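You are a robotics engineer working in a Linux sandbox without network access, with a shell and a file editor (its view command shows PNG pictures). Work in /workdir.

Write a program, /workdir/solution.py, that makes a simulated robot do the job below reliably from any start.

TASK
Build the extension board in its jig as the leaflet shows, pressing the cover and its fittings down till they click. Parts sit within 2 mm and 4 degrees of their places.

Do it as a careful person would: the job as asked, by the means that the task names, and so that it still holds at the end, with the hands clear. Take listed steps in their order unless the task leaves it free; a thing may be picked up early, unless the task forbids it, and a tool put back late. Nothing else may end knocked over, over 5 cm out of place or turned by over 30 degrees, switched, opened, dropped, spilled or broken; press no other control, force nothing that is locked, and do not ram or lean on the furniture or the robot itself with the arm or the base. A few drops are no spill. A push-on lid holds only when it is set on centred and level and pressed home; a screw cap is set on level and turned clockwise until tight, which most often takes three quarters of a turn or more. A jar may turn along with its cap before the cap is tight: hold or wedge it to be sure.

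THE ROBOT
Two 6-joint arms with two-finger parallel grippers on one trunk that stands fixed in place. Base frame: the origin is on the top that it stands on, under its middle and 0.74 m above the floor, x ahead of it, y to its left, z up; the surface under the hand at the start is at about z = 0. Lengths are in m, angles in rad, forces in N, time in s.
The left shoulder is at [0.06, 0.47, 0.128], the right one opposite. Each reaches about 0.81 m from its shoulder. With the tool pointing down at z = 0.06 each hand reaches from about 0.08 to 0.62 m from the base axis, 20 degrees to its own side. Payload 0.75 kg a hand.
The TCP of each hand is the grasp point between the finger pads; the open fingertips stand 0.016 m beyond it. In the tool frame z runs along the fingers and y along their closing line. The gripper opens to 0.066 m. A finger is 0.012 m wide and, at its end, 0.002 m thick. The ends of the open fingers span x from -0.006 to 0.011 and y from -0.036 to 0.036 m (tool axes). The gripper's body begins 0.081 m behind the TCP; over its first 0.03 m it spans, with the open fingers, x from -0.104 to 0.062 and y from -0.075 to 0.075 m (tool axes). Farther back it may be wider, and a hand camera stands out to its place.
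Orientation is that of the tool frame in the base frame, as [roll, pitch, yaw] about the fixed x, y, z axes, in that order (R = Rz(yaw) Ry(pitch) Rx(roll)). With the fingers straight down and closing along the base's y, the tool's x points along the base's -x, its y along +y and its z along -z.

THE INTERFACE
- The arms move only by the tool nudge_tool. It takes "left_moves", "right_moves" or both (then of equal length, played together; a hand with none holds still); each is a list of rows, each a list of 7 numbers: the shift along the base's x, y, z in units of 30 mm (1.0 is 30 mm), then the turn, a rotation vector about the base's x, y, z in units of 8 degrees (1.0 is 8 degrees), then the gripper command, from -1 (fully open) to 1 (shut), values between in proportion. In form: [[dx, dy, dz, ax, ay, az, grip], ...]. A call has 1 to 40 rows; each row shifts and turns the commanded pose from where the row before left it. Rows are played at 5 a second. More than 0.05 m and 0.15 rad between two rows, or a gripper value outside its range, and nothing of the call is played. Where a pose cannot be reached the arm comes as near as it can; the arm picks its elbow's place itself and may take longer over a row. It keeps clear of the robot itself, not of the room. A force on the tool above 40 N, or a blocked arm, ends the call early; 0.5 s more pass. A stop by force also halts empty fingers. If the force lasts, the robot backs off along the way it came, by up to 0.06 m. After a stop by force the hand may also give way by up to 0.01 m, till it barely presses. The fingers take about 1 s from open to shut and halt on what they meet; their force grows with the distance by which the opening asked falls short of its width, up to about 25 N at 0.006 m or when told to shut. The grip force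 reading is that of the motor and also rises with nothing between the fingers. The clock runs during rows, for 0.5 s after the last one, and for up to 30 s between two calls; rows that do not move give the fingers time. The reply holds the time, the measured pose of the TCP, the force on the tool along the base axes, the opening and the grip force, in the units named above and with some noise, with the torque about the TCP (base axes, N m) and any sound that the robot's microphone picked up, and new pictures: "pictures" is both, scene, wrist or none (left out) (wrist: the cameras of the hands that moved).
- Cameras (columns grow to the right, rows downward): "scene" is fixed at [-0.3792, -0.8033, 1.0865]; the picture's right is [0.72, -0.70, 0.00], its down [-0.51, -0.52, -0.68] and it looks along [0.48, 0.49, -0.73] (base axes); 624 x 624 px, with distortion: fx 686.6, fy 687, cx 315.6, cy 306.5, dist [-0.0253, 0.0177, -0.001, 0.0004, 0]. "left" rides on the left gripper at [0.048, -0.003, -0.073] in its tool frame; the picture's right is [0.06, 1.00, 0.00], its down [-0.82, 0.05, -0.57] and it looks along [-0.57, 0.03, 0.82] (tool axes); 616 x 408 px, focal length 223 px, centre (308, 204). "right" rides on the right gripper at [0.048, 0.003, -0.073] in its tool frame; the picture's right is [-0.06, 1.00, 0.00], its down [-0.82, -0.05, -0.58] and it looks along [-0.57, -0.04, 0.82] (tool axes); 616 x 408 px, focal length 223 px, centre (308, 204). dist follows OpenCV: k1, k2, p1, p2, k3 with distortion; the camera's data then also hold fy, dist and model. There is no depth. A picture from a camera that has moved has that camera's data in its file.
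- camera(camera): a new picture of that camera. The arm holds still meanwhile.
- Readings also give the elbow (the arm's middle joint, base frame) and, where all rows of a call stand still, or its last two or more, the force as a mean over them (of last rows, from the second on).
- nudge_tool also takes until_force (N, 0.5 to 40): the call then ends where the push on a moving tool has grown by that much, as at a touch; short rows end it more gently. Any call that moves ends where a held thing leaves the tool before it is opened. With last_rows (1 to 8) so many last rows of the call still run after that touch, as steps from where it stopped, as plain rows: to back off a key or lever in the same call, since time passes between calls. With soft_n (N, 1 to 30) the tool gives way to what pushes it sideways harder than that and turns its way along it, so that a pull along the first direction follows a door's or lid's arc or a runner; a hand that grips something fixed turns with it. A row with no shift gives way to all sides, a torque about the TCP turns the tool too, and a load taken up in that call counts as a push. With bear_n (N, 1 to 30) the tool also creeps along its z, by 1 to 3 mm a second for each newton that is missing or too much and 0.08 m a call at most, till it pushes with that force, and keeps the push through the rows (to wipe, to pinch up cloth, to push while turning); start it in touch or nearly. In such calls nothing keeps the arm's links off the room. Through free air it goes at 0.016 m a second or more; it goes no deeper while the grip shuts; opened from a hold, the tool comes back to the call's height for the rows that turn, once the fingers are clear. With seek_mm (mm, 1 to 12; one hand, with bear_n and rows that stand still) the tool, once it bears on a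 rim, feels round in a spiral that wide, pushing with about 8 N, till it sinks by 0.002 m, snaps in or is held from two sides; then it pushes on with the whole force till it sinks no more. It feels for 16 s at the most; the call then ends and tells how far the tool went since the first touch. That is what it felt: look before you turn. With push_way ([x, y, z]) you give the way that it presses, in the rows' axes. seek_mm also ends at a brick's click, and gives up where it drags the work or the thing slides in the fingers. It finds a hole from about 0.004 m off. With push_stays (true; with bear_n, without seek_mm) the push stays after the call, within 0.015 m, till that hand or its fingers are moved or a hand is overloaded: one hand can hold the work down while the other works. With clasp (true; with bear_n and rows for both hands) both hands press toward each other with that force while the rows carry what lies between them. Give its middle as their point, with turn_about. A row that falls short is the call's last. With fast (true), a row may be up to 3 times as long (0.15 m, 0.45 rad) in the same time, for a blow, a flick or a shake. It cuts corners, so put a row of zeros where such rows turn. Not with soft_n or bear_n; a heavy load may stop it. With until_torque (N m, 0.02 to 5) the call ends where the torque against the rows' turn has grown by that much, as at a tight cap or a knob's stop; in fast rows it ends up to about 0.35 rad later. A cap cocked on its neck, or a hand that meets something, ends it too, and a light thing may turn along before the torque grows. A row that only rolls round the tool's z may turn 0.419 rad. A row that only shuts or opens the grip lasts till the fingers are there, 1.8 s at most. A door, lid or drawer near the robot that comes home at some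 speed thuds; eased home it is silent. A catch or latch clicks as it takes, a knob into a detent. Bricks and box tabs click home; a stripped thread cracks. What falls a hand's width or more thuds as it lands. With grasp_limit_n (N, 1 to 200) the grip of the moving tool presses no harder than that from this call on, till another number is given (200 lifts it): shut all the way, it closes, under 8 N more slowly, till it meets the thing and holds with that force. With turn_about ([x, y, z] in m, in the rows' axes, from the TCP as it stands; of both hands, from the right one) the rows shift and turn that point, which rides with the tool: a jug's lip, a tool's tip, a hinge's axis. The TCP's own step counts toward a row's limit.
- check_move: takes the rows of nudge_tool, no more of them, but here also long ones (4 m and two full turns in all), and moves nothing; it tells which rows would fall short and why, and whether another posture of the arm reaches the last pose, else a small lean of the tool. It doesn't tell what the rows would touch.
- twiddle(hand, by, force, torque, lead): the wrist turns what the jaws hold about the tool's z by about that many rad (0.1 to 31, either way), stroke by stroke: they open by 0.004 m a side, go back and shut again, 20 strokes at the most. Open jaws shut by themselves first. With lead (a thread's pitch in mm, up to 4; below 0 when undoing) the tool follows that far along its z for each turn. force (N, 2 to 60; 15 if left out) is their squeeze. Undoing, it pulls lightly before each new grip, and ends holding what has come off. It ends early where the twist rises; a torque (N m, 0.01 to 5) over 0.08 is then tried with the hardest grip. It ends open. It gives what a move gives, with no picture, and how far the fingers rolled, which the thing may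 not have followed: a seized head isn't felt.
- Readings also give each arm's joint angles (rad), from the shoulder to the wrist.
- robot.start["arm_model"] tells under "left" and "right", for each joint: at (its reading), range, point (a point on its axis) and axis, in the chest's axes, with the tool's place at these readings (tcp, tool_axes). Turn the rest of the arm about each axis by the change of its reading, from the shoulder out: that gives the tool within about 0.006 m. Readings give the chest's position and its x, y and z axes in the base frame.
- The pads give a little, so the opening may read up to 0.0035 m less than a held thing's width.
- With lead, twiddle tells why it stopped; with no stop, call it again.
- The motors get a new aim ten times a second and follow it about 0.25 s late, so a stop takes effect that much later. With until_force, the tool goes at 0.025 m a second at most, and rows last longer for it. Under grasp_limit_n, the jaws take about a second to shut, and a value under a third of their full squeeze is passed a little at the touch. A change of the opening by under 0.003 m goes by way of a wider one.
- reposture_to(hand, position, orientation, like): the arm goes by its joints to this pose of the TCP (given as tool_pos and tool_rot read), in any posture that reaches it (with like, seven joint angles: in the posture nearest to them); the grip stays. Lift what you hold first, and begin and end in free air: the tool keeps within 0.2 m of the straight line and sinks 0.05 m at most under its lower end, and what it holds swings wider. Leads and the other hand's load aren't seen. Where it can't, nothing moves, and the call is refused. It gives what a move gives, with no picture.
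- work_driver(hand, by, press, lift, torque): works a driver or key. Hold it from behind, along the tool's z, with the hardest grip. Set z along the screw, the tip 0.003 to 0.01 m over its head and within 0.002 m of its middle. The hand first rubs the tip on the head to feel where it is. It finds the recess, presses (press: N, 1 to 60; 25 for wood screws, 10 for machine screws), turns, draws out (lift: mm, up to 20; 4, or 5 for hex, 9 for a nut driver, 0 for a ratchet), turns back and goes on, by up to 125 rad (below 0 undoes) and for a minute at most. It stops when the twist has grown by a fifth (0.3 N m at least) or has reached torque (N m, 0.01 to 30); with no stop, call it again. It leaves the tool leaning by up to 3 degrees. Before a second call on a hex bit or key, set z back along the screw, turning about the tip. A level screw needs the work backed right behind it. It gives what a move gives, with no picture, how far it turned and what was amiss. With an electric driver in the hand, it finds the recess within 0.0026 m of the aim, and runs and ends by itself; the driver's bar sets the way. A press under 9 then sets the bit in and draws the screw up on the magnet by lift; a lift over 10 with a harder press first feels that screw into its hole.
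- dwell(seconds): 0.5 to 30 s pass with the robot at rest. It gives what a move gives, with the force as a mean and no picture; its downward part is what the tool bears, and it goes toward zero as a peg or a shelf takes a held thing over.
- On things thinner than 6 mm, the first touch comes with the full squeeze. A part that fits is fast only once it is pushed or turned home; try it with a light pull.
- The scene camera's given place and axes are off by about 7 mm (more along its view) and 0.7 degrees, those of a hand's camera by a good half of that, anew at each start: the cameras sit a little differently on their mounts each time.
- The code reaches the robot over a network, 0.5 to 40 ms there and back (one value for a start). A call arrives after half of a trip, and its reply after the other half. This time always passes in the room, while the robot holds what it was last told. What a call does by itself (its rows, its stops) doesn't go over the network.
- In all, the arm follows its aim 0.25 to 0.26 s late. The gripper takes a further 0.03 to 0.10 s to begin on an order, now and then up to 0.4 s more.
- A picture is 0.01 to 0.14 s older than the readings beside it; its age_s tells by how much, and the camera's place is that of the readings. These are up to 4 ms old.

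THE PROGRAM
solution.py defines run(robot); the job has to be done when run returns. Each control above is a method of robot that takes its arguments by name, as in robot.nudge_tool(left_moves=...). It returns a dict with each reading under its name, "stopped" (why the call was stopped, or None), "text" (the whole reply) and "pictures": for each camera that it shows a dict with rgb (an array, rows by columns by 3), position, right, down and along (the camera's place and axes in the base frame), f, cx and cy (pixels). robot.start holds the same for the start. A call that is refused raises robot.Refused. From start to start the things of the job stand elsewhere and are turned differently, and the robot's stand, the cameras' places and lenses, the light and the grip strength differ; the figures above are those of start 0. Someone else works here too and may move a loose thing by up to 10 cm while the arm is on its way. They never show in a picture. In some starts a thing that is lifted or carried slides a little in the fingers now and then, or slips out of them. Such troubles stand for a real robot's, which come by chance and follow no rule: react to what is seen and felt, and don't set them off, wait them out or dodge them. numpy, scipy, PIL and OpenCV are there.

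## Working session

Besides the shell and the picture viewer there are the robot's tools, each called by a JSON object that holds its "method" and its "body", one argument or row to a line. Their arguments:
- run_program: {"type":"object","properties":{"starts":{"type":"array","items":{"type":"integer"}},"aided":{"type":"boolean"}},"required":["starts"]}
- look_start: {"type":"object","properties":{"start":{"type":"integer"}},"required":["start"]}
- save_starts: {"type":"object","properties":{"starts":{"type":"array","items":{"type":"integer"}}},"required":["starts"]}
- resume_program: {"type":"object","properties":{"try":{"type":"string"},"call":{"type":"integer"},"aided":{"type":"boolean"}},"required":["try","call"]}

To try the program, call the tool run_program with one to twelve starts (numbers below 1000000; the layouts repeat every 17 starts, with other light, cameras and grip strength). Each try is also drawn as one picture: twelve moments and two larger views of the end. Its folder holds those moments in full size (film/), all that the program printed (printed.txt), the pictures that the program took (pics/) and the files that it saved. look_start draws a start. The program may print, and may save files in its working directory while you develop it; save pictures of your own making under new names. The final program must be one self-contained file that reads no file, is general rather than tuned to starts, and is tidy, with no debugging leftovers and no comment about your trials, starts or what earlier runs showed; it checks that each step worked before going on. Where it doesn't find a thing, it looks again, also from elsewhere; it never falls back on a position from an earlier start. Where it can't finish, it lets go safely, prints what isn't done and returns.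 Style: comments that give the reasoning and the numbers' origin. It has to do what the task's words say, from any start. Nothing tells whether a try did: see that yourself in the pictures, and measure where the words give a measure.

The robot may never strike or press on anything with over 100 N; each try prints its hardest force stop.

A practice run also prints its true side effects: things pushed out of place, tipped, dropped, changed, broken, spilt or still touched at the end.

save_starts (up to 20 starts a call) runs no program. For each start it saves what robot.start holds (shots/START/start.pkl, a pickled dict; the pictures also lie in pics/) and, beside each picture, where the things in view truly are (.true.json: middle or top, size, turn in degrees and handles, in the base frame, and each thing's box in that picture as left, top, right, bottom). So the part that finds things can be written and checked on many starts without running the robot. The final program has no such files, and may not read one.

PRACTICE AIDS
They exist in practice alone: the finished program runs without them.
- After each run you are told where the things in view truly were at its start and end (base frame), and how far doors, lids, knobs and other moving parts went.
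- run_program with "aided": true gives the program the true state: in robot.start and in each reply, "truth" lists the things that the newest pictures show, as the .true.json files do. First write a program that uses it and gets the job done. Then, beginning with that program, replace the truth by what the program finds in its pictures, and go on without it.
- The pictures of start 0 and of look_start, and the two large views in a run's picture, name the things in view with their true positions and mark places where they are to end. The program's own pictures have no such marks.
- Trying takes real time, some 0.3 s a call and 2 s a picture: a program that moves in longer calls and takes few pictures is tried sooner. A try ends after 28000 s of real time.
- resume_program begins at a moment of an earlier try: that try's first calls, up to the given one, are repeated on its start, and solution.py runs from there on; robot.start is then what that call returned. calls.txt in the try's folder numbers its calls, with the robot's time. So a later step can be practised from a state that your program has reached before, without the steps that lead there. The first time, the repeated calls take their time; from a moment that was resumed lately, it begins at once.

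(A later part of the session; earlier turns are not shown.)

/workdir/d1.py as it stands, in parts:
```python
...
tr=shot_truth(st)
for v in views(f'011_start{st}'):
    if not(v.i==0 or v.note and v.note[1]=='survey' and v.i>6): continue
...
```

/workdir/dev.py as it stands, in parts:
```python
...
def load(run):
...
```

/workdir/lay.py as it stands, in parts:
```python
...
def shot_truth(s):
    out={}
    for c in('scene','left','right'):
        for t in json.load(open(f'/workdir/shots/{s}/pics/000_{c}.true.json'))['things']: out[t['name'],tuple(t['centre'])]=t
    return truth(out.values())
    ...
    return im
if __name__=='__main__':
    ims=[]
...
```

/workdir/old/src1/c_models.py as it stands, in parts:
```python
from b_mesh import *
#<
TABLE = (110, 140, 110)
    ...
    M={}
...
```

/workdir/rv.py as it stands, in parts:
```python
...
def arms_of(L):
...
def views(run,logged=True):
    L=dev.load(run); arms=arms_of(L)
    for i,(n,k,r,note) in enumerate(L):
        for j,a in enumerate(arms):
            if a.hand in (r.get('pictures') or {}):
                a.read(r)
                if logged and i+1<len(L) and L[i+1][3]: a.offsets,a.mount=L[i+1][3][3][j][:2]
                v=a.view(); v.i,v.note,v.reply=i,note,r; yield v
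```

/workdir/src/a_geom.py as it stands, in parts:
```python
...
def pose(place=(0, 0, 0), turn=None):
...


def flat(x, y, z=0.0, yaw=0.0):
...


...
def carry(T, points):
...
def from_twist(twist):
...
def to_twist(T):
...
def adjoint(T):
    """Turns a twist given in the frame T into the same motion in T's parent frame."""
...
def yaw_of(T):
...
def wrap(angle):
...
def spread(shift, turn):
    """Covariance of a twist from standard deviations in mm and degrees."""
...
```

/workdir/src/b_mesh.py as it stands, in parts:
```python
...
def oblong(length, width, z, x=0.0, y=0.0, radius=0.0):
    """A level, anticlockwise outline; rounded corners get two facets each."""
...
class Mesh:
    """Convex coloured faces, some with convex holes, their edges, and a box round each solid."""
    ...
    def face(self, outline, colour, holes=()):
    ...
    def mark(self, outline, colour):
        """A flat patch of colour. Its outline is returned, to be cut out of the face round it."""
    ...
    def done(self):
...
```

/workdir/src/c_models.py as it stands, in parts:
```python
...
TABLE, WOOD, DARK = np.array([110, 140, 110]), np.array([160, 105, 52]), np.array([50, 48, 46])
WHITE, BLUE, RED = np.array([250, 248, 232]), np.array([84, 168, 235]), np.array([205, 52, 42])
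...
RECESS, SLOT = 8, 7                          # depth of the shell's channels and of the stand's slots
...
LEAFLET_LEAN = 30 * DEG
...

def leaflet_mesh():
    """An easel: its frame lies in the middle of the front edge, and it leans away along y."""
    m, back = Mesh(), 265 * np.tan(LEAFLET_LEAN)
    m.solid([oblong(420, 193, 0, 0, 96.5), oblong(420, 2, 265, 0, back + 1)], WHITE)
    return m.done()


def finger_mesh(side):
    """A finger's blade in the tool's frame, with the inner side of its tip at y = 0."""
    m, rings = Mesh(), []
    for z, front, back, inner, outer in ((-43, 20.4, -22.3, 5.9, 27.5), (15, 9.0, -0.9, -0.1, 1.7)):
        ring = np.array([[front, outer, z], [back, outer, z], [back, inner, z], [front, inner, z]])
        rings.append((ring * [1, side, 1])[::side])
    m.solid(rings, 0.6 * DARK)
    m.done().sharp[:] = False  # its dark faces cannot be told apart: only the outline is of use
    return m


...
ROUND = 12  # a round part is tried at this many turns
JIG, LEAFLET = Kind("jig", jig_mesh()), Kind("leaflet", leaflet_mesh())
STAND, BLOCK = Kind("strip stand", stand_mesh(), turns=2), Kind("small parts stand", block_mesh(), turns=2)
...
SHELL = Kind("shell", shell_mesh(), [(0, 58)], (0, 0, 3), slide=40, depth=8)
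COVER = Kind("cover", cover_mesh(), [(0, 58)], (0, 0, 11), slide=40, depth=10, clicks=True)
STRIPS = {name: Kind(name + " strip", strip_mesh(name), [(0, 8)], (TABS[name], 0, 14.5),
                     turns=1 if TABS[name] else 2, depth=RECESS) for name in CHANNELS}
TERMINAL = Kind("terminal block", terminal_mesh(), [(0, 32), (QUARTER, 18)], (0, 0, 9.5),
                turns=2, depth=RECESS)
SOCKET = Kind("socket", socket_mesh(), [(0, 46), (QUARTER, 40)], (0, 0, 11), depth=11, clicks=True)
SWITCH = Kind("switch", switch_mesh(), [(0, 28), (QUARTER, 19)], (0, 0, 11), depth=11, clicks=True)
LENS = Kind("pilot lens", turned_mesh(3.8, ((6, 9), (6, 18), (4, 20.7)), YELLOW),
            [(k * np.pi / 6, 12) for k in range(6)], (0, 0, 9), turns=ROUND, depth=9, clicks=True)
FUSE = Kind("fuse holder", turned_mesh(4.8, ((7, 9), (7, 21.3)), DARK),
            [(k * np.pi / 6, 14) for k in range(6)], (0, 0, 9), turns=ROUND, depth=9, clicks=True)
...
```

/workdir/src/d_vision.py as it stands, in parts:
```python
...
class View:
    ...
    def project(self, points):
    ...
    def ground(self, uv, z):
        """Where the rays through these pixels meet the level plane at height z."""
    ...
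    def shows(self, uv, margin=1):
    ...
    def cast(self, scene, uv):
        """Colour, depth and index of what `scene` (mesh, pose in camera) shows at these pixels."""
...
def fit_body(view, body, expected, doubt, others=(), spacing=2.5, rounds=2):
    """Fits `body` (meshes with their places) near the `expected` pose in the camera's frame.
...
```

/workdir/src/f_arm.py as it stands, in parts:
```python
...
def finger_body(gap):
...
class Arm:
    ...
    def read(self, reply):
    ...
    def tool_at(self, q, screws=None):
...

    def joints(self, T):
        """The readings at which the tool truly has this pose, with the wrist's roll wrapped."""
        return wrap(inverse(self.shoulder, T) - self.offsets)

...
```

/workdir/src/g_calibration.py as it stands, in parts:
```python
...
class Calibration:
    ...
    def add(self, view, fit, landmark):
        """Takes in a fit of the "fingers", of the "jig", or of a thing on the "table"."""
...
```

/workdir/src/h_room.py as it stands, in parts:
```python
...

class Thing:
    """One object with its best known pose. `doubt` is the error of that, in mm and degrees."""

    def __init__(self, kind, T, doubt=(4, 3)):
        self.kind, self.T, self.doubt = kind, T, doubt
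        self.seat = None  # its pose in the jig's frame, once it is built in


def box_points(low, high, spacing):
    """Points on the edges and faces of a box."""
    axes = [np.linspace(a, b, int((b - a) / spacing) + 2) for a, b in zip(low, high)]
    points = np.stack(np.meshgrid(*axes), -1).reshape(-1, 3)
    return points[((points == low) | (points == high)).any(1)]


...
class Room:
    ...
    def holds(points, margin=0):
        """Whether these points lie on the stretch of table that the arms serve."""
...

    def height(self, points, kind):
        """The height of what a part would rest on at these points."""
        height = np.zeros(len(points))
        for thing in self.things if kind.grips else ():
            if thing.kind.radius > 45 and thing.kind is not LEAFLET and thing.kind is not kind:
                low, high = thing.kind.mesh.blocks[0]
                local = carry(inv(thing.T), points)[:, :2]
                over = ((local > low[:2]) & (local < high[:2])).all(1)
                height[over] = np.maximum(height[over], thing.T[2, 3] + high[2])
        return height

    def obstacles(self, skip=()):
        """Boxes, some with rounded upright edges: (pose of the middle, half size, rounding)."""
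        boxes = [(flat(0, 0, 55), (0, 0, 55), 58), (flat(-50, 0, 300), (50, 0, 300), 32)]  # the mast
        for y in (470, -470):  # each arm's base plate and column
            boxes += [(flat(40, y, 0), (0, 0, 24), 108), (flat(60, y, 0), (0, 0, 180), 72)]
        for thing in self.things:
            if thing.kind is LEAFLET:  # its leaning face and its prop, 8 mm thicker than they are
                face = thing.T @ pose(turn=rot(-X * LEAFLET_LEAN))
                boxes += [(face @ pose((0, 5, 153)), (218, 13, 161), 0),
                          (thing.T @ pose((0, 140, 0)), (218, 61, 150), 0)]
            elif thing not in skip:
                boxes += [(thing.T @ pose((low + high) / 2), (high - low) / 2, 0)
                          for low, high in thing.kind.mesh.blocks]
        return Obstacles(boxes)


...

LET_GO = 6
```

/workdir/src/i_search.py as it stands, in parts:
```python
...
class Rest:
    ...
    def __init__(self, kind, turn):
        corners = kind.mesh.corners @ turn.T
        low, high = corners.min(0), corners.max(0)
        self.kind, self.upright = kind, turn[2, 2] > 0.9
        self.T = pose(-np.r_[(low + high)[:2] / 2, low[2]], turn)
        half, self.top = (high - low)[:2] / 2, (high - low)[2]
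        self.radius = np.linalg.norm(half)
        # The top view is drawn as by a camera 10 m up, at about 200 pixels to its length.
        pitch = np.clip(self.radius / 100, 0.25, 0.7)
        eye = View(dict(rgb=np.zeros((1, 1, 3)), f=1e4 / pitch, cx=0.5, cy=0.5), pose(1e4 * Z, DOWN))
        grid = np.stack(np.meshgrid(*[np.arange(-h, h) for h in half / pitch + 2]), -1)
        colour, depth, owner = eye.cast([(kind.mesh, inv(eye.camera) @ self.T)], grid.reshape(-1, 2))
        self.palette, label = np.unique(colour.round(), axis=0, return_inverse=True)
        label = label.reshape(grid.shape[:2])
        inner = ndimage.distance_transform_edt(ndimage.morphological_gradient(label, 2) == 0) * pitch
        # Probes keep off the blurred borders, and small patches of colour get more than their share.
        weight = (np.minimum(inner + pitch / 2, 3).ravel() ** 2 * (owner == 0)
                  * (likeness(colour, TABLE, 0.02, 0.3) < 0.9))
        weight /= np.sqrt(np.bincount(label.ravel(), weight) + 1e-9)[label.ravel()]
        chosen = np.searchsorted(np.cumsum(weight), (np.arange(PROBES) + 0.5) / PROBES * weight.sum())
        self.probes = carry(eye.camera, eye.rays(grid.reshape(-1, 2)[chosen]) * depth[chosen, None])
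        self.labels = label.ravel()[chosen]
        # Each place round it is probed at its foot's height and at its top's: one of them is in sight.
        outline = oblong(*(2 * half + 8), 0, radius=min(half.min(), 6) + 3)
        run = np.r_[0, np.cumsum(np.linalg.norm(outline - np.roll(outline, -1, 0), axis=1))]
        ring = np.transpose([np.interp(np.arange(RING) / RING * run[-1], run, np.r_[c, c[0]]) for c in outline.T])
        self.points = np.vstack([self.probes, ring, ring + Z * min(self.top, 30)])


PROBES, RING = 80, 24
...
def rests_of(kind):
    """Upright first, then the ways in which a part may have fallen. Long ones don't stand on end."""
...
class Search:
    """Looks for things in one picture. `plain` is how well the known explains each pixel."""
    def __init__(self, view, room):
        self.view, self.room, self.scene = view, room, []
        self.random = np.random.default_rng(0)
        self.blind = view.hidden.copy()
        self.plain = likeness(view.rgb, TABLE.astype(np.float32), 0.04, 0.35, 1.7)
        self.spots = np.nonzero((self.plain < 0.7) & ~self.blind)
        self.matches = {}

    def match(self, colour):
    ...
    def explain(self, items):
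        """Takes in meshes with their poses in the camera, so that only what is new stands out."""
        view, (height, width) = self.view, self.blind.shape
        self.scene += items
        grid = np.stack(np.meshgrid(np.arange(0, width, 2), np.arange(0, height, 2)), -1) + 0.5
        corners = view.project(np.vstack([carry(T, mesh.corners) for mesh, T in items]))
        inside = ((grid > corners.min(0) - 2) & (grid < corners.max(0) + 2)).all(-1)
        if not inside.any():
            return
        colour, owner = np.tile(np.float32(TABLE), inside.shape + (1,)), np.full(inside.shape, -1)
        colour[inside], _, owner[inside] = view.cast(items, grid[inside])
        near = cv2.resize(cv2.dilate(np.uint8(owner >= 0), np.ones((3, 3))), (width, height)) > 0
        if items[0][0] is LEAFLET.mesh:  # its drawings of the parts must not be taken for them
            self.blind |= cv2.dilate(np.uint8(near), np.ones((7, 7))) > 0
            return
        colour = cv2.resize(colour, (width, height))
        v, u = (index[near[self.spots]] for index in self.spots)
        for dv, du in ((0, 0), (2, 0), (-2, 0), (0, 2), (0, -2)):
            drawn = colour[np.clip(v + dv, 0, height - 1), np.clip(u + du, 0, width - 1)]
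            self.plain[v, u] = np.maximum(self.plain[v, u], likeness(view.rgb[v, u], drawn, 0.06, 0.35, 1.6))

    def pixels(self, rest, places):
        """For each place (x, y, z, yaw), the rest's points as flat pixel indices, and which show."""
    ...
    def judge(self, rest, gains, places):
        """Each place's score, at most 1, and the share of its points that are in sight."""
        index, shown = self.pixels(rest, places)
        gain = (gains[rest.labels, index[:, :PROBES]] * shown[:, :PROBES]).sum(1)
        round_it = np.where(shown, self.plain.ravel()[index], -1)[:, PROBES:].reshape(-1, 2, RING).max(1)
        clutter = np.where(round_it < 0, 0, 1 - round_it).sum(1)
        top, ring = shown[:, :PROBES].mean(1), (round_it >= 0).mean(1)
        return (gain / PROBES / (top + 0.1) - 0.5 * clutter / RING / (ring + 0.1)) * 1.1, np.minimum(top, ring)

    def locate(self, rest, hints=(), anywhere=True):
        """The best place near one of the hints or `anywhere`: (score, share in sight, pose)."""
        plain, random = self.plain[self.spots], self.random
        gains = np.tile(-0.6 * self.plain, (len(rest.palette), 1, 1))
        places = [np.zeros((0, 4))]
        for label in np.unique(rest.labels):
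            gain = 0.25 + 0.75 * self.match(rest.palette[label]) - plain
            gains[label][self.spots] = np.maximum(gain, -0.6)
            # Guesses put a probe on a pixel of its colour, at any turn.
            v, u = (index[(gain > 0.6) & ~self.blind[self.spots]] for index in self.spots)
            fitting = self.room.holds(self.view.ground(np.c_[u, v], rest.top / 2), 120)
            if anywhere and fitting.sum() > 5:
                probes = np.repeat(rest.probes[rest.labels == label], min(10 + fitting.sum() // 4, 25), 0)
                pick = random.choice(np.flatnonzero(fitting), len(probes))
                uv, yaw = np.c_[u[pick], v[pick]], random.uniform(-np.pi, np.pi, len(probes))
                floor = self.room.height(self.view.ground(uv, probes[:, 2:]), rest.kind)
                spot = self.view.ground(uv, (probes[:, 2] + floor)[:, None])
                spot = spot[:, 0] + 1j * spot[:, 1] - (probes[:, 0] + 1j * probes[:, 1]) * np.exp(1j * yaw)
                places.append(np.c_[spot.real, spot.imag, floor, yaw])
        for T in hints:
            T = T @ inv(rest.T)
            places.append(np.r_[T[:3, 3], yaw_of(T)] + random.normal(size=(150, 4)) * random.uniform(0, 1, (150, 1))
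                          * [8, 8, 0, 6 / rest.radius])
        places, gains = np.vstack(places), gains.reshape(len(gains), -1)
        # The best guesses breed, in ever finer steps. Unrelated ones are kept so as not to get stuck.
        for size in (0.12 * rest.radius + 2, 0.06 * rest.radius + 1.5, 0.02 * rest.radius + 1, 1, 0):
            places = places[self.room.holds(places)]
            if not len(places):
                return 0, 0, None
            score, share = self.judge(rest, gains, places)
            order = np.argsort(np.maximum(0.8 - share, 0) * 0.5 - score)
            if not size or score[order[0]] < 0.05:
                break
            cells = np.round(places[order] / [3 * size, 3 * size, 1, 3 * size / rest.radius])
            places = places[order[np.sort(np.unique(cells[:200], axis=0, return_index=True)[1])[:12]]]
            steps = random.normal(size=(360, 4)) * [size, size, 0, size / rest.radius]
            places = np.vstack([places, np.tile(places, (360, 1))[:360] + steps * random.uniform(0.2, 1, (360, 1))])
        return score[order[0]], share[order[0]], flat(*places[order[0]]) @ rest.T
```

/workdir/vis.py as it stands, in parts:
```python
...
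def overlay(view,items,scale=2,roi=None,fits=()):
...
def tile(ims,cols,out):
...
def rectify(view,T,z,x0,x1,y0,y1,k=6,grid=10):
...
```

View /workdir/v/a.png

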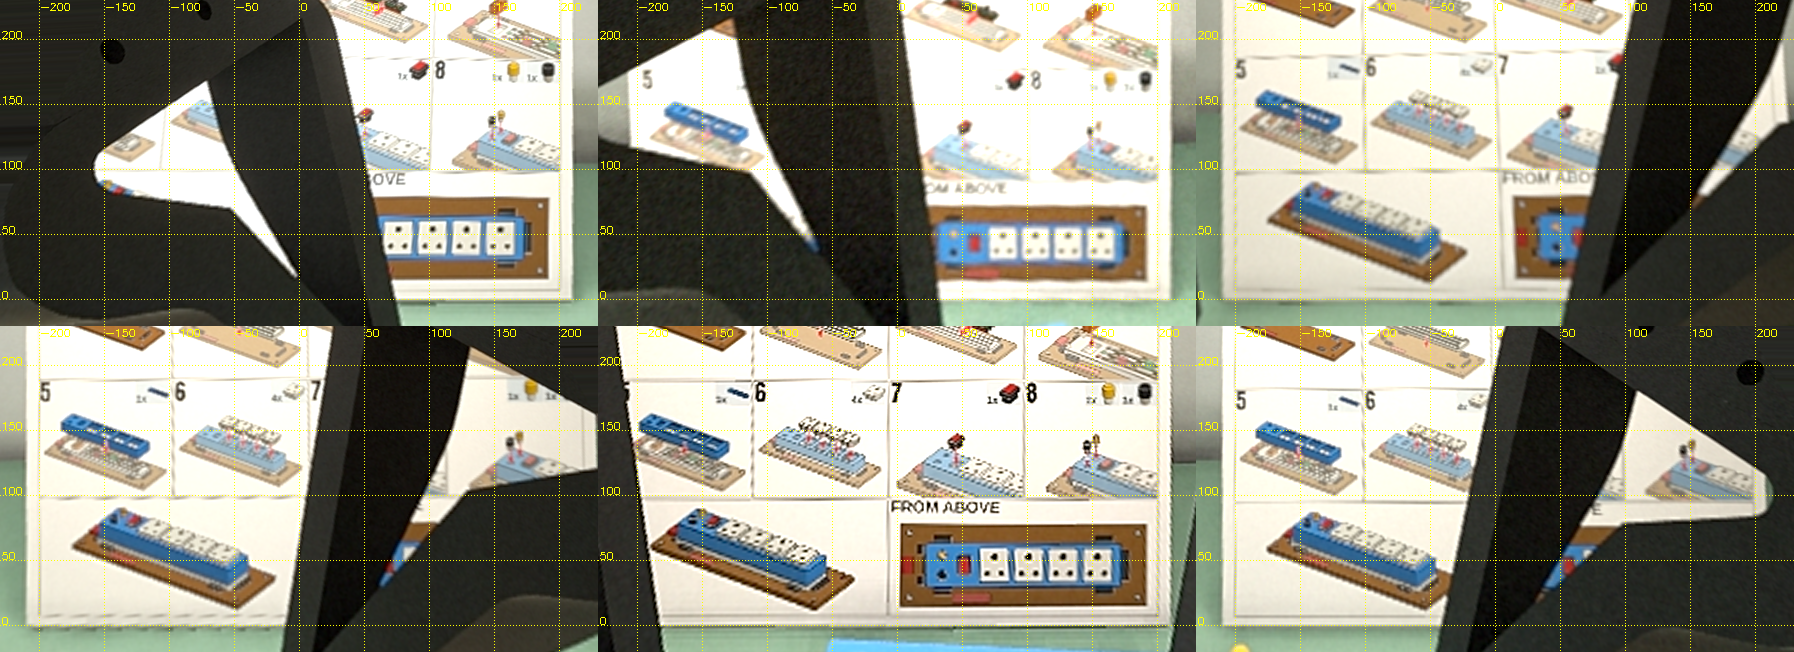

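```bash
cd /workdir; python - <<'E'
def sub(p,a,b,n=1):
    s=open(p).read(); assert a in s,(p,a); open(p,'w').write(s.replace(a,b,n))
s=open('src/c_models.py').read()
i=s.index('def leaflet_mesh'); j=s.index('def finger_mesh')
s=s[:i]+'''def leaflet_mesh():
    """The easel's face with its two large drawings. Its frame lies in the middle of the front edge."""
    m = Mesh()

    def leaning(outline):
        return np.array([[x, y * np.sin(LEAFLET_LEAN), y * np.cos(LEAFLET_LEAN)] for x, y, *_ in outline])

    jigs = leaning(oblong(181, 62, 0, 102, 47)), leaning([(-175, 60), (-52, 13), (-20, 36), (-150, 86)])
    boards = leaning(oblong(146, 35, 0, 102, 47)), leaning([(-152, 60), (-56, 27), (-41, 41), (-142, 79)])
    for jig, board in zip(jigs, boards):
        m.face(jig, 0.75 * WOOD, [m.mark(board, 0.7 * BLUE)])
    m.face(leaning(oblong(420, 306, 0, 0, 153)), 0.85 * WHITE, jigs)
    return m.done()


'''+s[j:]
s=s.replace("                turns=2, depth=RECESS)\nSOCKET","                turns=2, depth=RECESS)\nSOCKET")
s+='''# Large things are sought first, so that no piece of them is taken for a small one.
SOUGHT = (LEAFLET, JIG, STAND, COVER, SHELL, BLOCK, SOCKET, TERMINAL, *STRIPS.values(), SWITCH, LENS, FUSE)
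'''
open('src/c_models.py','w').write(s)

s=open('src/h_room.py').read()
i=s.index('class Thing'); j=s.index('def box_points')
s=s[:i]+'''LET_GO = 6      # mm by which the fingers open to leave a part in its place
# What stands of the robot on the table, as (x, y, radius, height): the mast, and for each arm its
# base plate and column.
FIXTURES = ((0, 0, 58, 110), (-25, 0, 57, 600),
            (40, 470, 108, 24), (60, 470, 72, 180), (40, -470, 108, 24), (60, -470, 72, 180))


class Thing:
    """One object with its best known pose."""

    def __init__(self, rest, T):
        self.kind, self.rest, self.T = rest.kind, rest, T
        self.sighting = None     # the best one: (arm, joint angles, pose in the camera)
        self.distance = np.inf   # from which that was taken
        self.lead = 0            # by how much its present turn has matched better than any other
        self.seat = None         # its pose in the jig's frame, once it is built in


'''+s[j:]
s=s.replace("\n\nLET_GO = 6\n","").replace("put\n\n\nLET_GO","put\nLET_GO")
s=s.replace('''        boxes = [(flat(0, 0, 55), (0, 0, 55), 58), (flat(-50, 0, 300), (50, 0, 300), 32)]  # the mast
        for y in (470, -470):  # each arm's base plate and column
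            boxes += [(flat(40, y, 0), (0, 0, 24), 108), (flat(60, y, 0), (0, 0, 180), 72)]
''','''        boxes = [(flat(x, y), (0, 0, height), radius) for x, y, radius, height in FIXTURES]
''')
i=s.index('    def height'); j=s.index('    def obstacles')
s=s[:i]+'''    def loose(self, kind):
        return [thing for thing in self.things if thing.kind is kind and thing.seat is None]

    def built(self):
        return [thing for thing in self.things if thing.seat is not None]

    def height(self, points, kind):
        """The height at which a part's foot would rest at these points."""
        height = np.zeros(len(points))
        for thing in self.things if kind.radius < 100 and kind.grips else ():
            if thing.kind in (STAND, BLOCK) or thing.kind in (JIG, SHELL, COVER) and thing.seat is not None:
                low, high = thing.kind.mesh.blocks[0]
                local = carry(inv(thing.T), points[:, :3])[:, :2]
                over = ((local > low[:2]) & (local < high[:2])).all(1)
                sunk = (SLOT if thing.kind is STAND and kind in STRIPS.values()
                        else kind.depth if thing.kind is BLOCK and kind.turns == ROUND else 0)
                height[over] = np.maximum(height[over], thing.T[2, 3] + high[2] - sunk)
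        return height

'''+s[j:]
open('src/h_room.py','w').write(s)

p='src/i_search.py'
sub(p,'''        weight = (np.minimum(inner + pitch / 2, 3).ravel() ** 2 * (owner == 0)
''','''        weight = (np.minimum(inner + pitch / 2, 3).ravel() ** 2 * (depth < 1e4 + 1) * (depth > 1e4 - 85)
''')
sub(p,'''        self.spots = np.nonzero((self.plain < 0.7) & ~self.blind)
        self.matches = {}
''','''        v, u = np.nonzero((self.plain < 0.7) & ~self.blind)
        eye, feet = view.camera[:3, 3], view.ground(np.c_[u, v], 0)
        for x, y, radius, height in FIXTURES:
            # The point of each ray, below the fixture's top, that comes nearest to its axis.
            way, off = eye[:2] - feet[:, :2], [x, y] - feet[:, :2]
            share = np.clip((way * off).sum(1) / (way * way).sum(1), 0, min(height / eye[2], 1))
            self.blind[v, u] |= np.hypot(*(off - share[:, None] * way).T) < radius + 5
        self.spots, self.matches = np.nonzero((self.plain < 0.7) & ~self.blind), {}
        # Floor and walls lie outside the hull of the table's colour.
        table = cv2.findNonZero(cv2.erode(np.uint8((self.plain > 0.7) & ~self.blind), np.ones((7, 7))))
        self.table = np.zeros(self.blind.shape, np.uint8)
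        if table is not None:
            cv2.fillConvexPoly(self.table, cv2.convexHull(table), 1)

    def commands(self, places, radius=0):
        """How well the camera makes out things at these places: 0 too far or too slanting, 1 well."""
        way = self.view.camera[:3, 3] - places[:, :3]
        distance = np.linalg.norm(way, axis=1)
        return np.clip(np.minimum((560 + radius / 2 - distance) / 160, (way[:, 2] / distance - 0.45) / 0.3), 0, 1)
''')
sub(p,'''        return (gain / PROBES / (top + 0.1) - 0.5 * clutter / RING / (ring + 0.1)) * 1.1, np.minimum(top, ring)
''','''        if rest.kind is LEAFLET:  # it hides what is round it
            clutter, ring = 0, top
        return (gain / PROBES / (top + 0.1) - 0.8 * clutter / RING / (ring + 0.1)) * 1.1, np.minimum(top, ring)
''')
sub(p,'''            v, u = (index[(gain > 0.6) & ~self.blind[self.spots]] for index in self.spots)
            fitting = self.room.holds(self.view.ground(np.c_[u, v], rest.top / 2), 120)
''','''            v, u = (index[(gain > 0.6) & ~self.blind[self.spots]] for index in self.spots)
            feet = self.view.ground(np.c_[u, v], 10)
            fitting = (self.table[v, u] > 0) & self.room.holds(feet) & (self.commands(feet) > 0)
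''')
sub(p,'''                places.append(np.c_[spot.real, spot.imag, floor, yaw])''','''                places.append(np.c_[spot.real, spot.imag, floor, yaw])''')
sub(p,'''            places = places[self.room.holds(places)]
''','''            places = places[self.room.holds(places) & (self.commands(places, rest.radius) > 0)]
            places[:, 2] = self.room.height(places, rest.kind)
''')
sub(p,"[3 * size, 3 * size, 1, 3 * size / rest.radius]","[3 * size, 3 * size, np.inf, 3 * size / rest.radius]")
sub(p,'''        if items[0][0] is LEAFLET.mesh:  # its drawings of the parts must not be taken for them
            self.blind |= cv2.dilate(np.uint8(near), np.ones((7, 7))) > 0
''','''        if items[0][0] is LEAFLET.mesh:  # its drawings of the parts must not be taken for them
            self.blind |= cv2.dilate(np.uint8(near), np.ones((5, 5))) > 0
''')
sub(p,'''        self.scene += items
''','''        self.scene = self.scene + items
''')
E
cat > src/j_lookout.py <<'E'
from i_search import *
LOG=[]
#<
# ---------------------------------------------------------------------------------------------
# Keeping track: every picture confirms, moves, adds or removes things, and adds to the calibration.
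# ---------------------------------------------------------------------------------------------

def about_middle(rest, angle):
    """The change of a thing's pose that turns it on the spot."""
    return inv(rest.T) @ flat(0, 0, 0, angle) @ rest.T


class Lookout:
    def __init__(self, arms, room):
        self.arms, self.room, self.calibration = arms, room, Calibration(arms)
        self.jig = None

    def calibrate(self, view, fit, landmark):
        self.calibration.add(view, fit, landmark)
        for thing in self.room.things:
            if thing.sighting:
                self.put_down(thing)
        for arm in self.arms:
            arm.carry_along()

    def put_down(self, thing):
        """Sets a thing's pose from its sighting, sliding it along the line of sight onto its support."""
        arm, q, seen = thing.sighting
        camera = arm.tool_at(q) @ arm.mount
        T, eye = camera @ seen, camera[:3, 3]
        if thing.rest.upright:
            middle = carry(T, Z * min(thing.kind.top, 20))
            foot = self.room.height(T[None, :3, 3], thing.kind)[0]
            shift = (middle - eye) * (foot - T[2, 3]) / (middle - eye)[2]
            T = flat(*(T[:3, 3] + shift), yaw_of(T))
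        thing.T = T

    def see_fingers(self, arm):
        view, seen = arm.view(fingers=True), inv(arm.mount)
        fit = fit_body(view, finger_body(arm.gap), seen, 2 * self.calibration.doubt(view, seen, "fingers"))
        if fit.quality > 0.45:
            self.calibrate(view, fit, "fingers")

    def fit_near(self, search, rest, T):
        """Fits the edges of a thing that the search has placed at T, right to within 3 px."""
        view, kind = search.view, rest.kind
        seen, A = inv(view.camera) @ T, adjoint(inv(rest.T))
        level = rest.upright and (T @ inv(rest.T))[2, 3] < 1
        give = (0.2, 0.2) if level else (2, 1) if rest.upright else (3, 10)  # in height and in tilt
        turn = 1 if kind.turns == ROUND and rest.upright else 20
        doubt = 2 * self.calibration.doubt(view, seen) + A @ spread((30, 30, give[0]), (give[1], give[1], turn)) @ A.T
        points = carry(inv(rest.T), rest.probes)
        points = points[view.shows(view.project(carry(seen, points))) | (np.arange(PROBES) % 20 == 0)]
        J = np.transpose([(view.project(carry(seen @ from_twist(step), points))
                           - view.project(carry(seen, points))).ravel() / 1e-4 for step in 1e-4 * np.eye(6)])
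        slack = max(3, 1.5 * view.f / np.linalg.norm(seen[:3, 3]))
        doubt = np.linalg.inv(np.linalg.inv(doubt) + J.T @ J / len(points) / slack ** 2)
        return fit_body(view, kind.body, seen, (doubt + doubt.T) / 2, search.scene)

    def best_turn(self, search, rest, T, lead=0):
        """Of the turns that leave a thing's outline alike, the fit of the best and its lead."""
        kind = rest.kind
        count = (4 if kind is SOCKET and abs(rest.T[2, 2]) > 0.9
                 else 2 if kind in (JIG, SHELL, COVER, SWITCH) and rest.upright else 1)
        fits = [self.fit_near(search, rest, T @ about_middle(rest, 2 * np.pi * k / count)) for k in range(count)]
        merits = [fit.quality * np.sqrt(fit.count) for fit in fits] + [0]
        merits[0] += lead
        return fits[np.argmax(merits[:-1])], np.diff(sorted(merits))[-1]

    def adopt(self, search, thing, fit):
        view, kind = search.view, thing.kind
        if kind is JIG:
            self.calibrate(view, fit, "jig")
            thing.T = self.calibration.jig
            return
        thing.sighting, thing.distance = (view.arm, view.q, fit.T), np.linalg.norm(fit.T[:3, 3])
        self.put_down(thing)
        if (kind.radius > 28 and kind not in STRIPS.values() and kind is not LEAFLET and thing.rest.upright
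                and thing.T[2, 3] < 1 and fit.quality > 0.45 and fit.count > 40):
            self.calibrate(view, fit, "table")

    def check(self, search, thing, closely):
        """Looks for a known thing near its place. It is forgotten if that place is plainly empty."""
        view, rest, kind = search.view, thing.rest, thing.kind
        place = thing.T @ inv(rest.T)
        place = np.r_[place[:3, 3], yaw_of(place)][None]
        seen, in_sight = inv(view.camera) @ thing.T, search.pixels(rest, place)[1][0, :PROBES].mean()
        if in_sight > 0.2 and search.commands(place, rest.radius) > 0:
            score, share, T = search.locate(rest, [thing.T], anywhere=False)
            log = ['check', kind.name, score, share, T, None]; LOG.append(log)
            if score > 0.25 and share > 0.3:
                seen = inv(view.camera) @ T
                moved = np.linalg.norm(to_twist(inv(thing.T) @ T)[:3]) > 12
                if closely or moved or kind.radius > 100 or np.linalg.norm(seen[:3, 3]) < 0.85 * thing.distance:
                    fit, lead = self.best_turn(search, rest, T, thing.lead)
                    log[5] = (fit.quality, fit.count, lead)
                    if fit.quality > (0.12 if kind in STRIPS.values() else 0.25):
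                        seen, thing.lead = fit.T, lead
                        self.adopt(search, thing, fit)
            elif in_sight > 0.7 and search.commands(place, rest.radius) > 0.7 and kind is not JIG:
                probes = carry(seen @ inv(rest.T), rest.probes)
                if (view.cast(search.scene, view.project(probes))[1] > probes[:, 2] - 12).mean() > 0.8:
                    log[0] = 'lost'
                    self.room.things.remove(thing)
                    return
        search.explain([(kind.mesh, seen)])

    def discover(self, search, rest):
        """Looks for a thing that is not known yet, and tells whether one was found."""
        kind = rest.kind
        score, share, T = search.locate(rest)
        if score < 0.3 or share < (0.45 if kind.radius > 100 else 0.75):
            return False
        fit, lead = self.best_turn(search, rest, T)
        log = ['reject', kind.name, score, share, T, (fit.quality, fit.count, lead)]; LOG.append(log)
        if fit.quality < (0.15 if kind in STRIPS.values() else 0.3) or kind is JIG and (fit.quality < 0.45 or lead < 1):
            return False
        log[0] = 'new'
        thing = Thing(rest, search.view.camera @ fit.T)
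        thing.lead = lead
        self.room.things.append(thing)
        if kind is JIG:
            self.jig, self.calibration.state[24:] = thing, (*thing.T[:2, 3], yaw_of(thing.T))
        self.adopt(search, thing, fit)
        search.explain([(kind.mesh, fit.T)])
        return True

    def observe(self, view, target=None):
        search = Search(view, self.room)
        for kind in SOUGHT:
            for thing in self.room.loose(kind):
                self.check(search, thing, thing is target)
            for _ in range(4 if kind is SOCKET else 1):
                if kind.radius > 100 and self.room.loose(kind) or not self.discover(search, rests_of(kind)[0]):
                    break
        return search
E
python - <<'E'
p='/workdir/src/f_arm.py'; s=open(p).read()
s=s.replace('''    def joints(self, T):''','''    def carry_along(self):
        if self.held:
            thing, in_tool = self.held
            thing.T = self.tool @ in_tool

    def joints(self, T):''',1)
open(p,'w').write(s)
E
cat > d2.py <<'E'
from rv import *
from j_lookout import *
import time,pickle
def go(st,show=None):
    L=dev.load(f'011_start{st}'); arms=arms_of(L); room=Room(); lo=Lookout(arms,room); tr=shot_truth(st); ims=[]; rows=[]
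    seq=[i for i,(n,k,r,note) in enumerate(L) if r.get('pictures') and (i==0 or note[1]=='survey')]
    for i in seq[:5]:
        for a in arms:
            if a.hand in L[i][2]['pictures']: a.read(L[i][2]); lo.see_fingers(a)
    t0=time.time()
    for i in seq[:1]+seq[5:]:
        for a in arms:
            if a.hand not in L[i][2]['pictures']: continue
            a.read(L[i][2]); v=a.view(); LOG.clear(); s=lo.observe(v)
            if show is not None: ims.append(overlay(v,s.scene,1)); cv2.putText(ims[-1],str(i),(3,18),0,.6,(0,255,255),2)
            for w,name,sc,sh,T,f in LOG:
                c=[U for k,U in tr if k.name==name]
                U=min(c,key=lambda U:np.linalg.norm((T-U)[:2,3])) if c and T is not None else None
                rows.append((st,i,w,name,sc,sh,f,np.linalg.norm((T-U)[:2,3]) if U is not None else -1))
    out=[]
    for t in room.things:
        c=[U for k,U in tr if k is t.kind]; U=min(c,key=lambda U:np.linalg.norm((t.T-U)[:2,3])) if c else flat(0,0)
        d=np.linalg.norm((t.T-U)[:3,3]); dy=wrap((yaw_of(t.T)-yaw_of(U))*t.kind.turns)/t.kind.turns/DEG
        if d>20 or abs(dy)>6 and t.kind.turns<3: out.append('%s d%.0f y%.0f @%.0f,%.0f'%(t.kind.name,d,dy,*t.T[:2,3]))
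    print(st,'%.0fs'%(time.time()-t0),'missing',[k.name for k in SOUGHT if len(room.loose(k))<(4 if k is SOCKET else 1)],'odd',out)
    if show is not None: tile([ims[k] for k in show],3,'v/a.png')
    return rows
if __name__=='__main__':
    rows=sum((go(int(s)) for s in sys.argv[1].split(',')),[]); pickle.dump(rows,open('v/rows%s.pkl'%sys.argv[2],'wb'))
E
export OMP_NUM_THREADS=1 OPENBLAS_NUM_THREADS=1; (python d2.py 1,2,3,4 0 & python d2.py 5,7,8,9 1; wait)
```

```text
5 13s missing ['socket', 'pilot lens'] odd ['switch d3 y-179 @200,236', 'red strip d361 y-90 @428,-514', 'fuse holder d816 y12 @527,-614']
7 14s missing [] odd []
8 13s missing ['socket'] odd ['fuse holder d882 y-5 @161,-429']
9 10s missing ['black strip'] odd ['switch d4 y180 @356,282']
1 15s missing [] odd ['socket d471 y73 @500,202', 'fuse holder d356 y-2 @77,-45']
2 12s missing [] odd ['fuse holder d178 y14 @515,81', 'fuse holder d720 y15 @162,-515']
3 14s missing ['leaflet', 'black strip'] odd ['fuse holder d307 y-12 @181,249', 'fuse holder d515 y-2 @513,-39', 'red strip d207 y15 @125,-244', 'fuse holder d191 y-11 @143,127']
4 10s missing ['red strip', 'black strip'] odd ['fuse holder d329 y4 @473,-128', 'fuse holder d833 y14 @10,-596']
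```

```bash
cd /workdir; cat > d3.py <<'E'
import pickle,numpy as np
rows=pickle.load(open('v/rows0.pkl','rb'))+pickle.load(open('v/rows1.pkl','rb'))
names=dict.fromkeys(r[3] for r in rows)
for n in names:
    R=[r for r in rows if r[3]==n and r[6]]; tol=60 if n=='leaflet' else 35
    t=np.array([(r[4],r[6][0]) for r in R if 0<=r[7]<tol]); f=[r for r in R if r[7]>=tol]
    print(n,len(t),'score',np.percentile(t[:,0],[0,10,50]).round(2),'q',np.percentile(t[:,1],[0,10,50]).round(2),'false',len(f),' '.join('%d:%d:%.2f/%.2f'%(r[0],r[1],r[4],r[6][0]) for r in sorted(f,key=lambda r:-r[4]*r[6][0])[:5]))
print('lost true',[(r[0],r[1],r[3],round(float(r[4]),2)) for r in rows if r[2]=='lost' and 0<=r[7]<35])
print('rejected true',[(r[0],r[1],r[3],round(float(r[4]),2),round(float(r[6][0]),2)) for r in rows if r[2]=='reject' and 0<=r[7]<35])
E
python d3.py; export OMP_NUM_THREADS=1; python -c "
from d2 import *
go(4,[1,3,4,10,11,12,13,14,16])"
```

```text
leaflet 46 score [0.47 0.56 0.66] q [0.05 0.36 0.51] false 37 2:0:0.64/0.19 8:19:0.35/0.24 3:18:0.54/0.11 3:22:0.43/0.13 4:9:0.62/0.08
jig 74 score [0.44 0.62 0.75] q [0.29 0.4  0.52] false 3 4:0:0.73/0.61 7:0:0.63/0.22 9:0:0.53/0.13
cover 61 score [0.27 0.43 0.73] q [0.39 0.53 0.61] false 0 
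shell 42 score [0.46 0.7  0.85] q [0.5  0.58 0.72] false 7 4:8:0.65/0.22 7:0:0.49/0.27 4:7:0.47/0.17 4:0:0.41/0.14 7:0:0.37/0.13
small parts stand 16 score [0.75 0.77 0.84] q [0.49 0.56 0.62] false 11 8:0:0.55/0.51 9:7:0.51/0.36 7:7:0.49/0.34 7:0:0.44/0.37 5:7:0.48/0.33
socket 56 score [0.68 0.76 0.85] q [0.39 0.52 0.61] false 34 9:0:0.82/0.58 9:8:0.80/0.42 7:10:0.56/0.53 7:11:0.56/0.51 9:11:0.50/0.48
black strip 8 score [0.31 0.32 0.37] q [0.31 0.33 0.41] false 2 1:0:0.30/0.23 1:10:0.38/0.12
switch 17 score [0.31 0.47 0.69] q [0.39 0.44 0.59] false 5 7:7:0.49/0.30 4:8:0.42/0.19 5:8:0.31/0.19 3:7:0.39/0.13 8:0:0.34/0.00
fuse holder 15 score [0.7  0.71 0.78] q [0.56 0.61 0.73] false 100 2:25:0.77/0.37 4:25:0.76/0.33 2:7:0.68/0.36 2:17:0.87/0.28 1:7:0.63/0.39
strip stand 59 score [0.58 0.69 0.75] q [0.31 0.41 0.51] false 3 8:10:0.64/0.49 8:0:0.55/0.49 3:0:0.37/0.16
red strip 13 score [0.33 0.39 0.52] q [0.17 0.19 0.45] false 7 3:20:0.31/0.26 1:19:0.32/0.19 5:22:0.30/0.19 5:19:0.33/0.17 7:23:0.33/0.14
green strip 17 score [0.25 0.37 0.48] q [0.15 0.2  0.41] false 0 
terminal block 15 score [0.29 0.32 0.48] q [0.08 0.19 0.56] false 1 2:0:0.31/0.09
pilot lens 19 score [0.28 0.55 0.87] q [0.32 0.33 0.48] false 6 4:17:0.48/0.18 5:7:0.31/0.17 4:21:0.39/0.14 5:17:0.39/0.12 8:17:0.31/0.13
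lost true [(3, 7, 'switch', -0.3), (3, 21, 'black strip', 0.15), (4, 20, 'pilot lens', 0.1), (7, 0, 'socket', 0.04), (7, 21, 'red strip', -0.03), (8, 0, 'strip stand', 0.03), (8, 0, 'green strip', 0.02), (9, 9, 'switch', -0.11), (9, 9, 'pilot lens', 0.03), (9, 9, 'fuse holder', -0.13)]
rejected true [(1, 0, 'leaflet', 0.55, 0.05), (3, 0, 'jig', 0.86, 0.4), (5, 0, 'jig', 0.84, 0.4), (5, 0, 'jig', 0.79, 0.42), (5, 0, 'green strip', 0.37, 0.15), (5, 8, 'terminal block', 0.34, 0.08), (5, 11, 'terminal block', 0.33, 0.12)]
4 16s missing ['red strip', 'black strip'] odd ['fuse holder d329 y4 @473,-128', 'fuse holder d833 y14 @10,-596']
```

View /workdir/v/a.png

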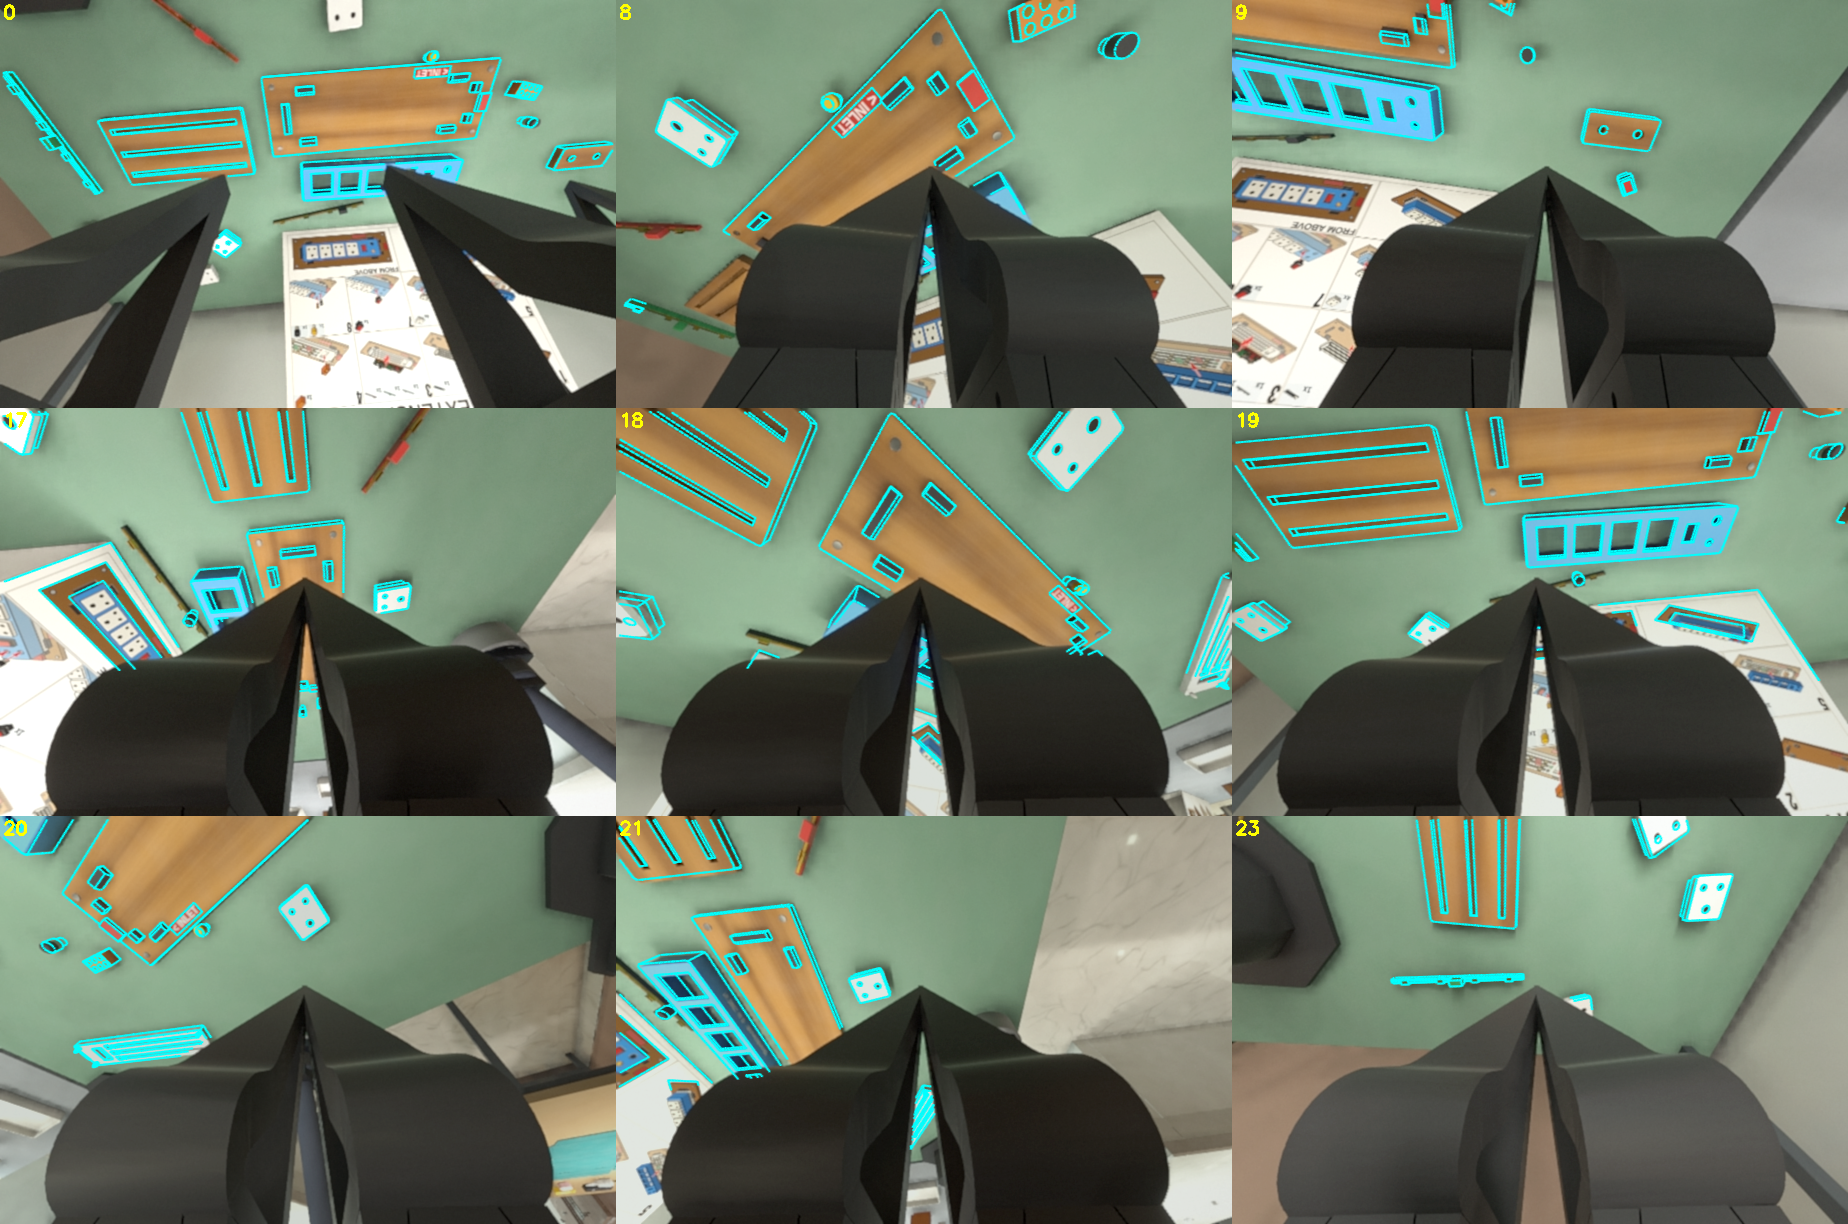

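```bash
cd /workdir; export OMP_NUM_THREADS=1; cat > d4.py <<'E'
from d2 import *
import j_lookout
ims=[]
def discover(self,search,rest,orig=Lookout.discover):
    k=rest.kind
    if k in STRIPS.values() and self.jig and not self.room.loose(k):
        J=[U for kk,U in TR if kk is JIG][0]; U=[self.jig.T@inv(J)@U for kk,U in TR if kk is k]
        if U:
            a=max((search.locate(rest,U*3,False) for _ in range(2)),key=lambda a:a[0]); b=search.locate(rest)
            if a[1]>.7:
                v=search.view; fit=self.fit_near(search,rest,a[2])
                print(k.name,'hint %.2f %.2f free %.2f q %.2f d %.0f'%(a[0],a[1],b[0],fit.quality,np.linalg.norm(fit.T[:3,3])))
                ims.append(rectify(v,fit.T,10,-110,110,-25,25,2.8,1000))
    return orig(self,search,rest)
Lookout.discover=discover
for st in(4,9,3): TR=shot_truth(st); go(st)
tile(ims,3,'v/a.png')
E
python d4.py
```

```text
green strip hint 0.64 1.00 free 0.63 q 0.65 d 505
black strip hint 0.21 1.00 free 0.56 q 0.63 d 428
black strip hint 0.24 0.83 free -0.03 q 0.57 d 500
black strip hint 0.30 0.96 free 0.28 q 0.55 d 355
black strip hint 0.28 1.00 free 0.28 q 0.59 d 395
4 15s missing ['red strip', 'black strip'] odd ['fuse holder d329 y3 @472,-129', 'fuse holder d837 y-2 @7,-599']
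red strip hint 0.58 1.00 free 0.58 q 0.57 d 387
green strip hint 0.57 0.79 free 0.57 q 0.42 d 380
black strip hint 0.13 0.78 free 0.40 q 0.34 d 355
9 12s missing ['black strip'] odd ['switch d4 y180 @356,282']
red strip hint 0.33 1.00 free 0.33 q 0.22 d 342
green strip hint 0.42 1.00 free 0.43 q 0.20 d 353
black strip hint 0.37 0.96 free 0.38 q 0.41 d 331
black strip hint 0.15 0.96 free 0.15 q 0.37 d 312
3 14s missing ['leaflet', 'black strip'] odd ['fuse holder d317 y-14 @177,262', 'red strip d207 y15 @125,-244']
```

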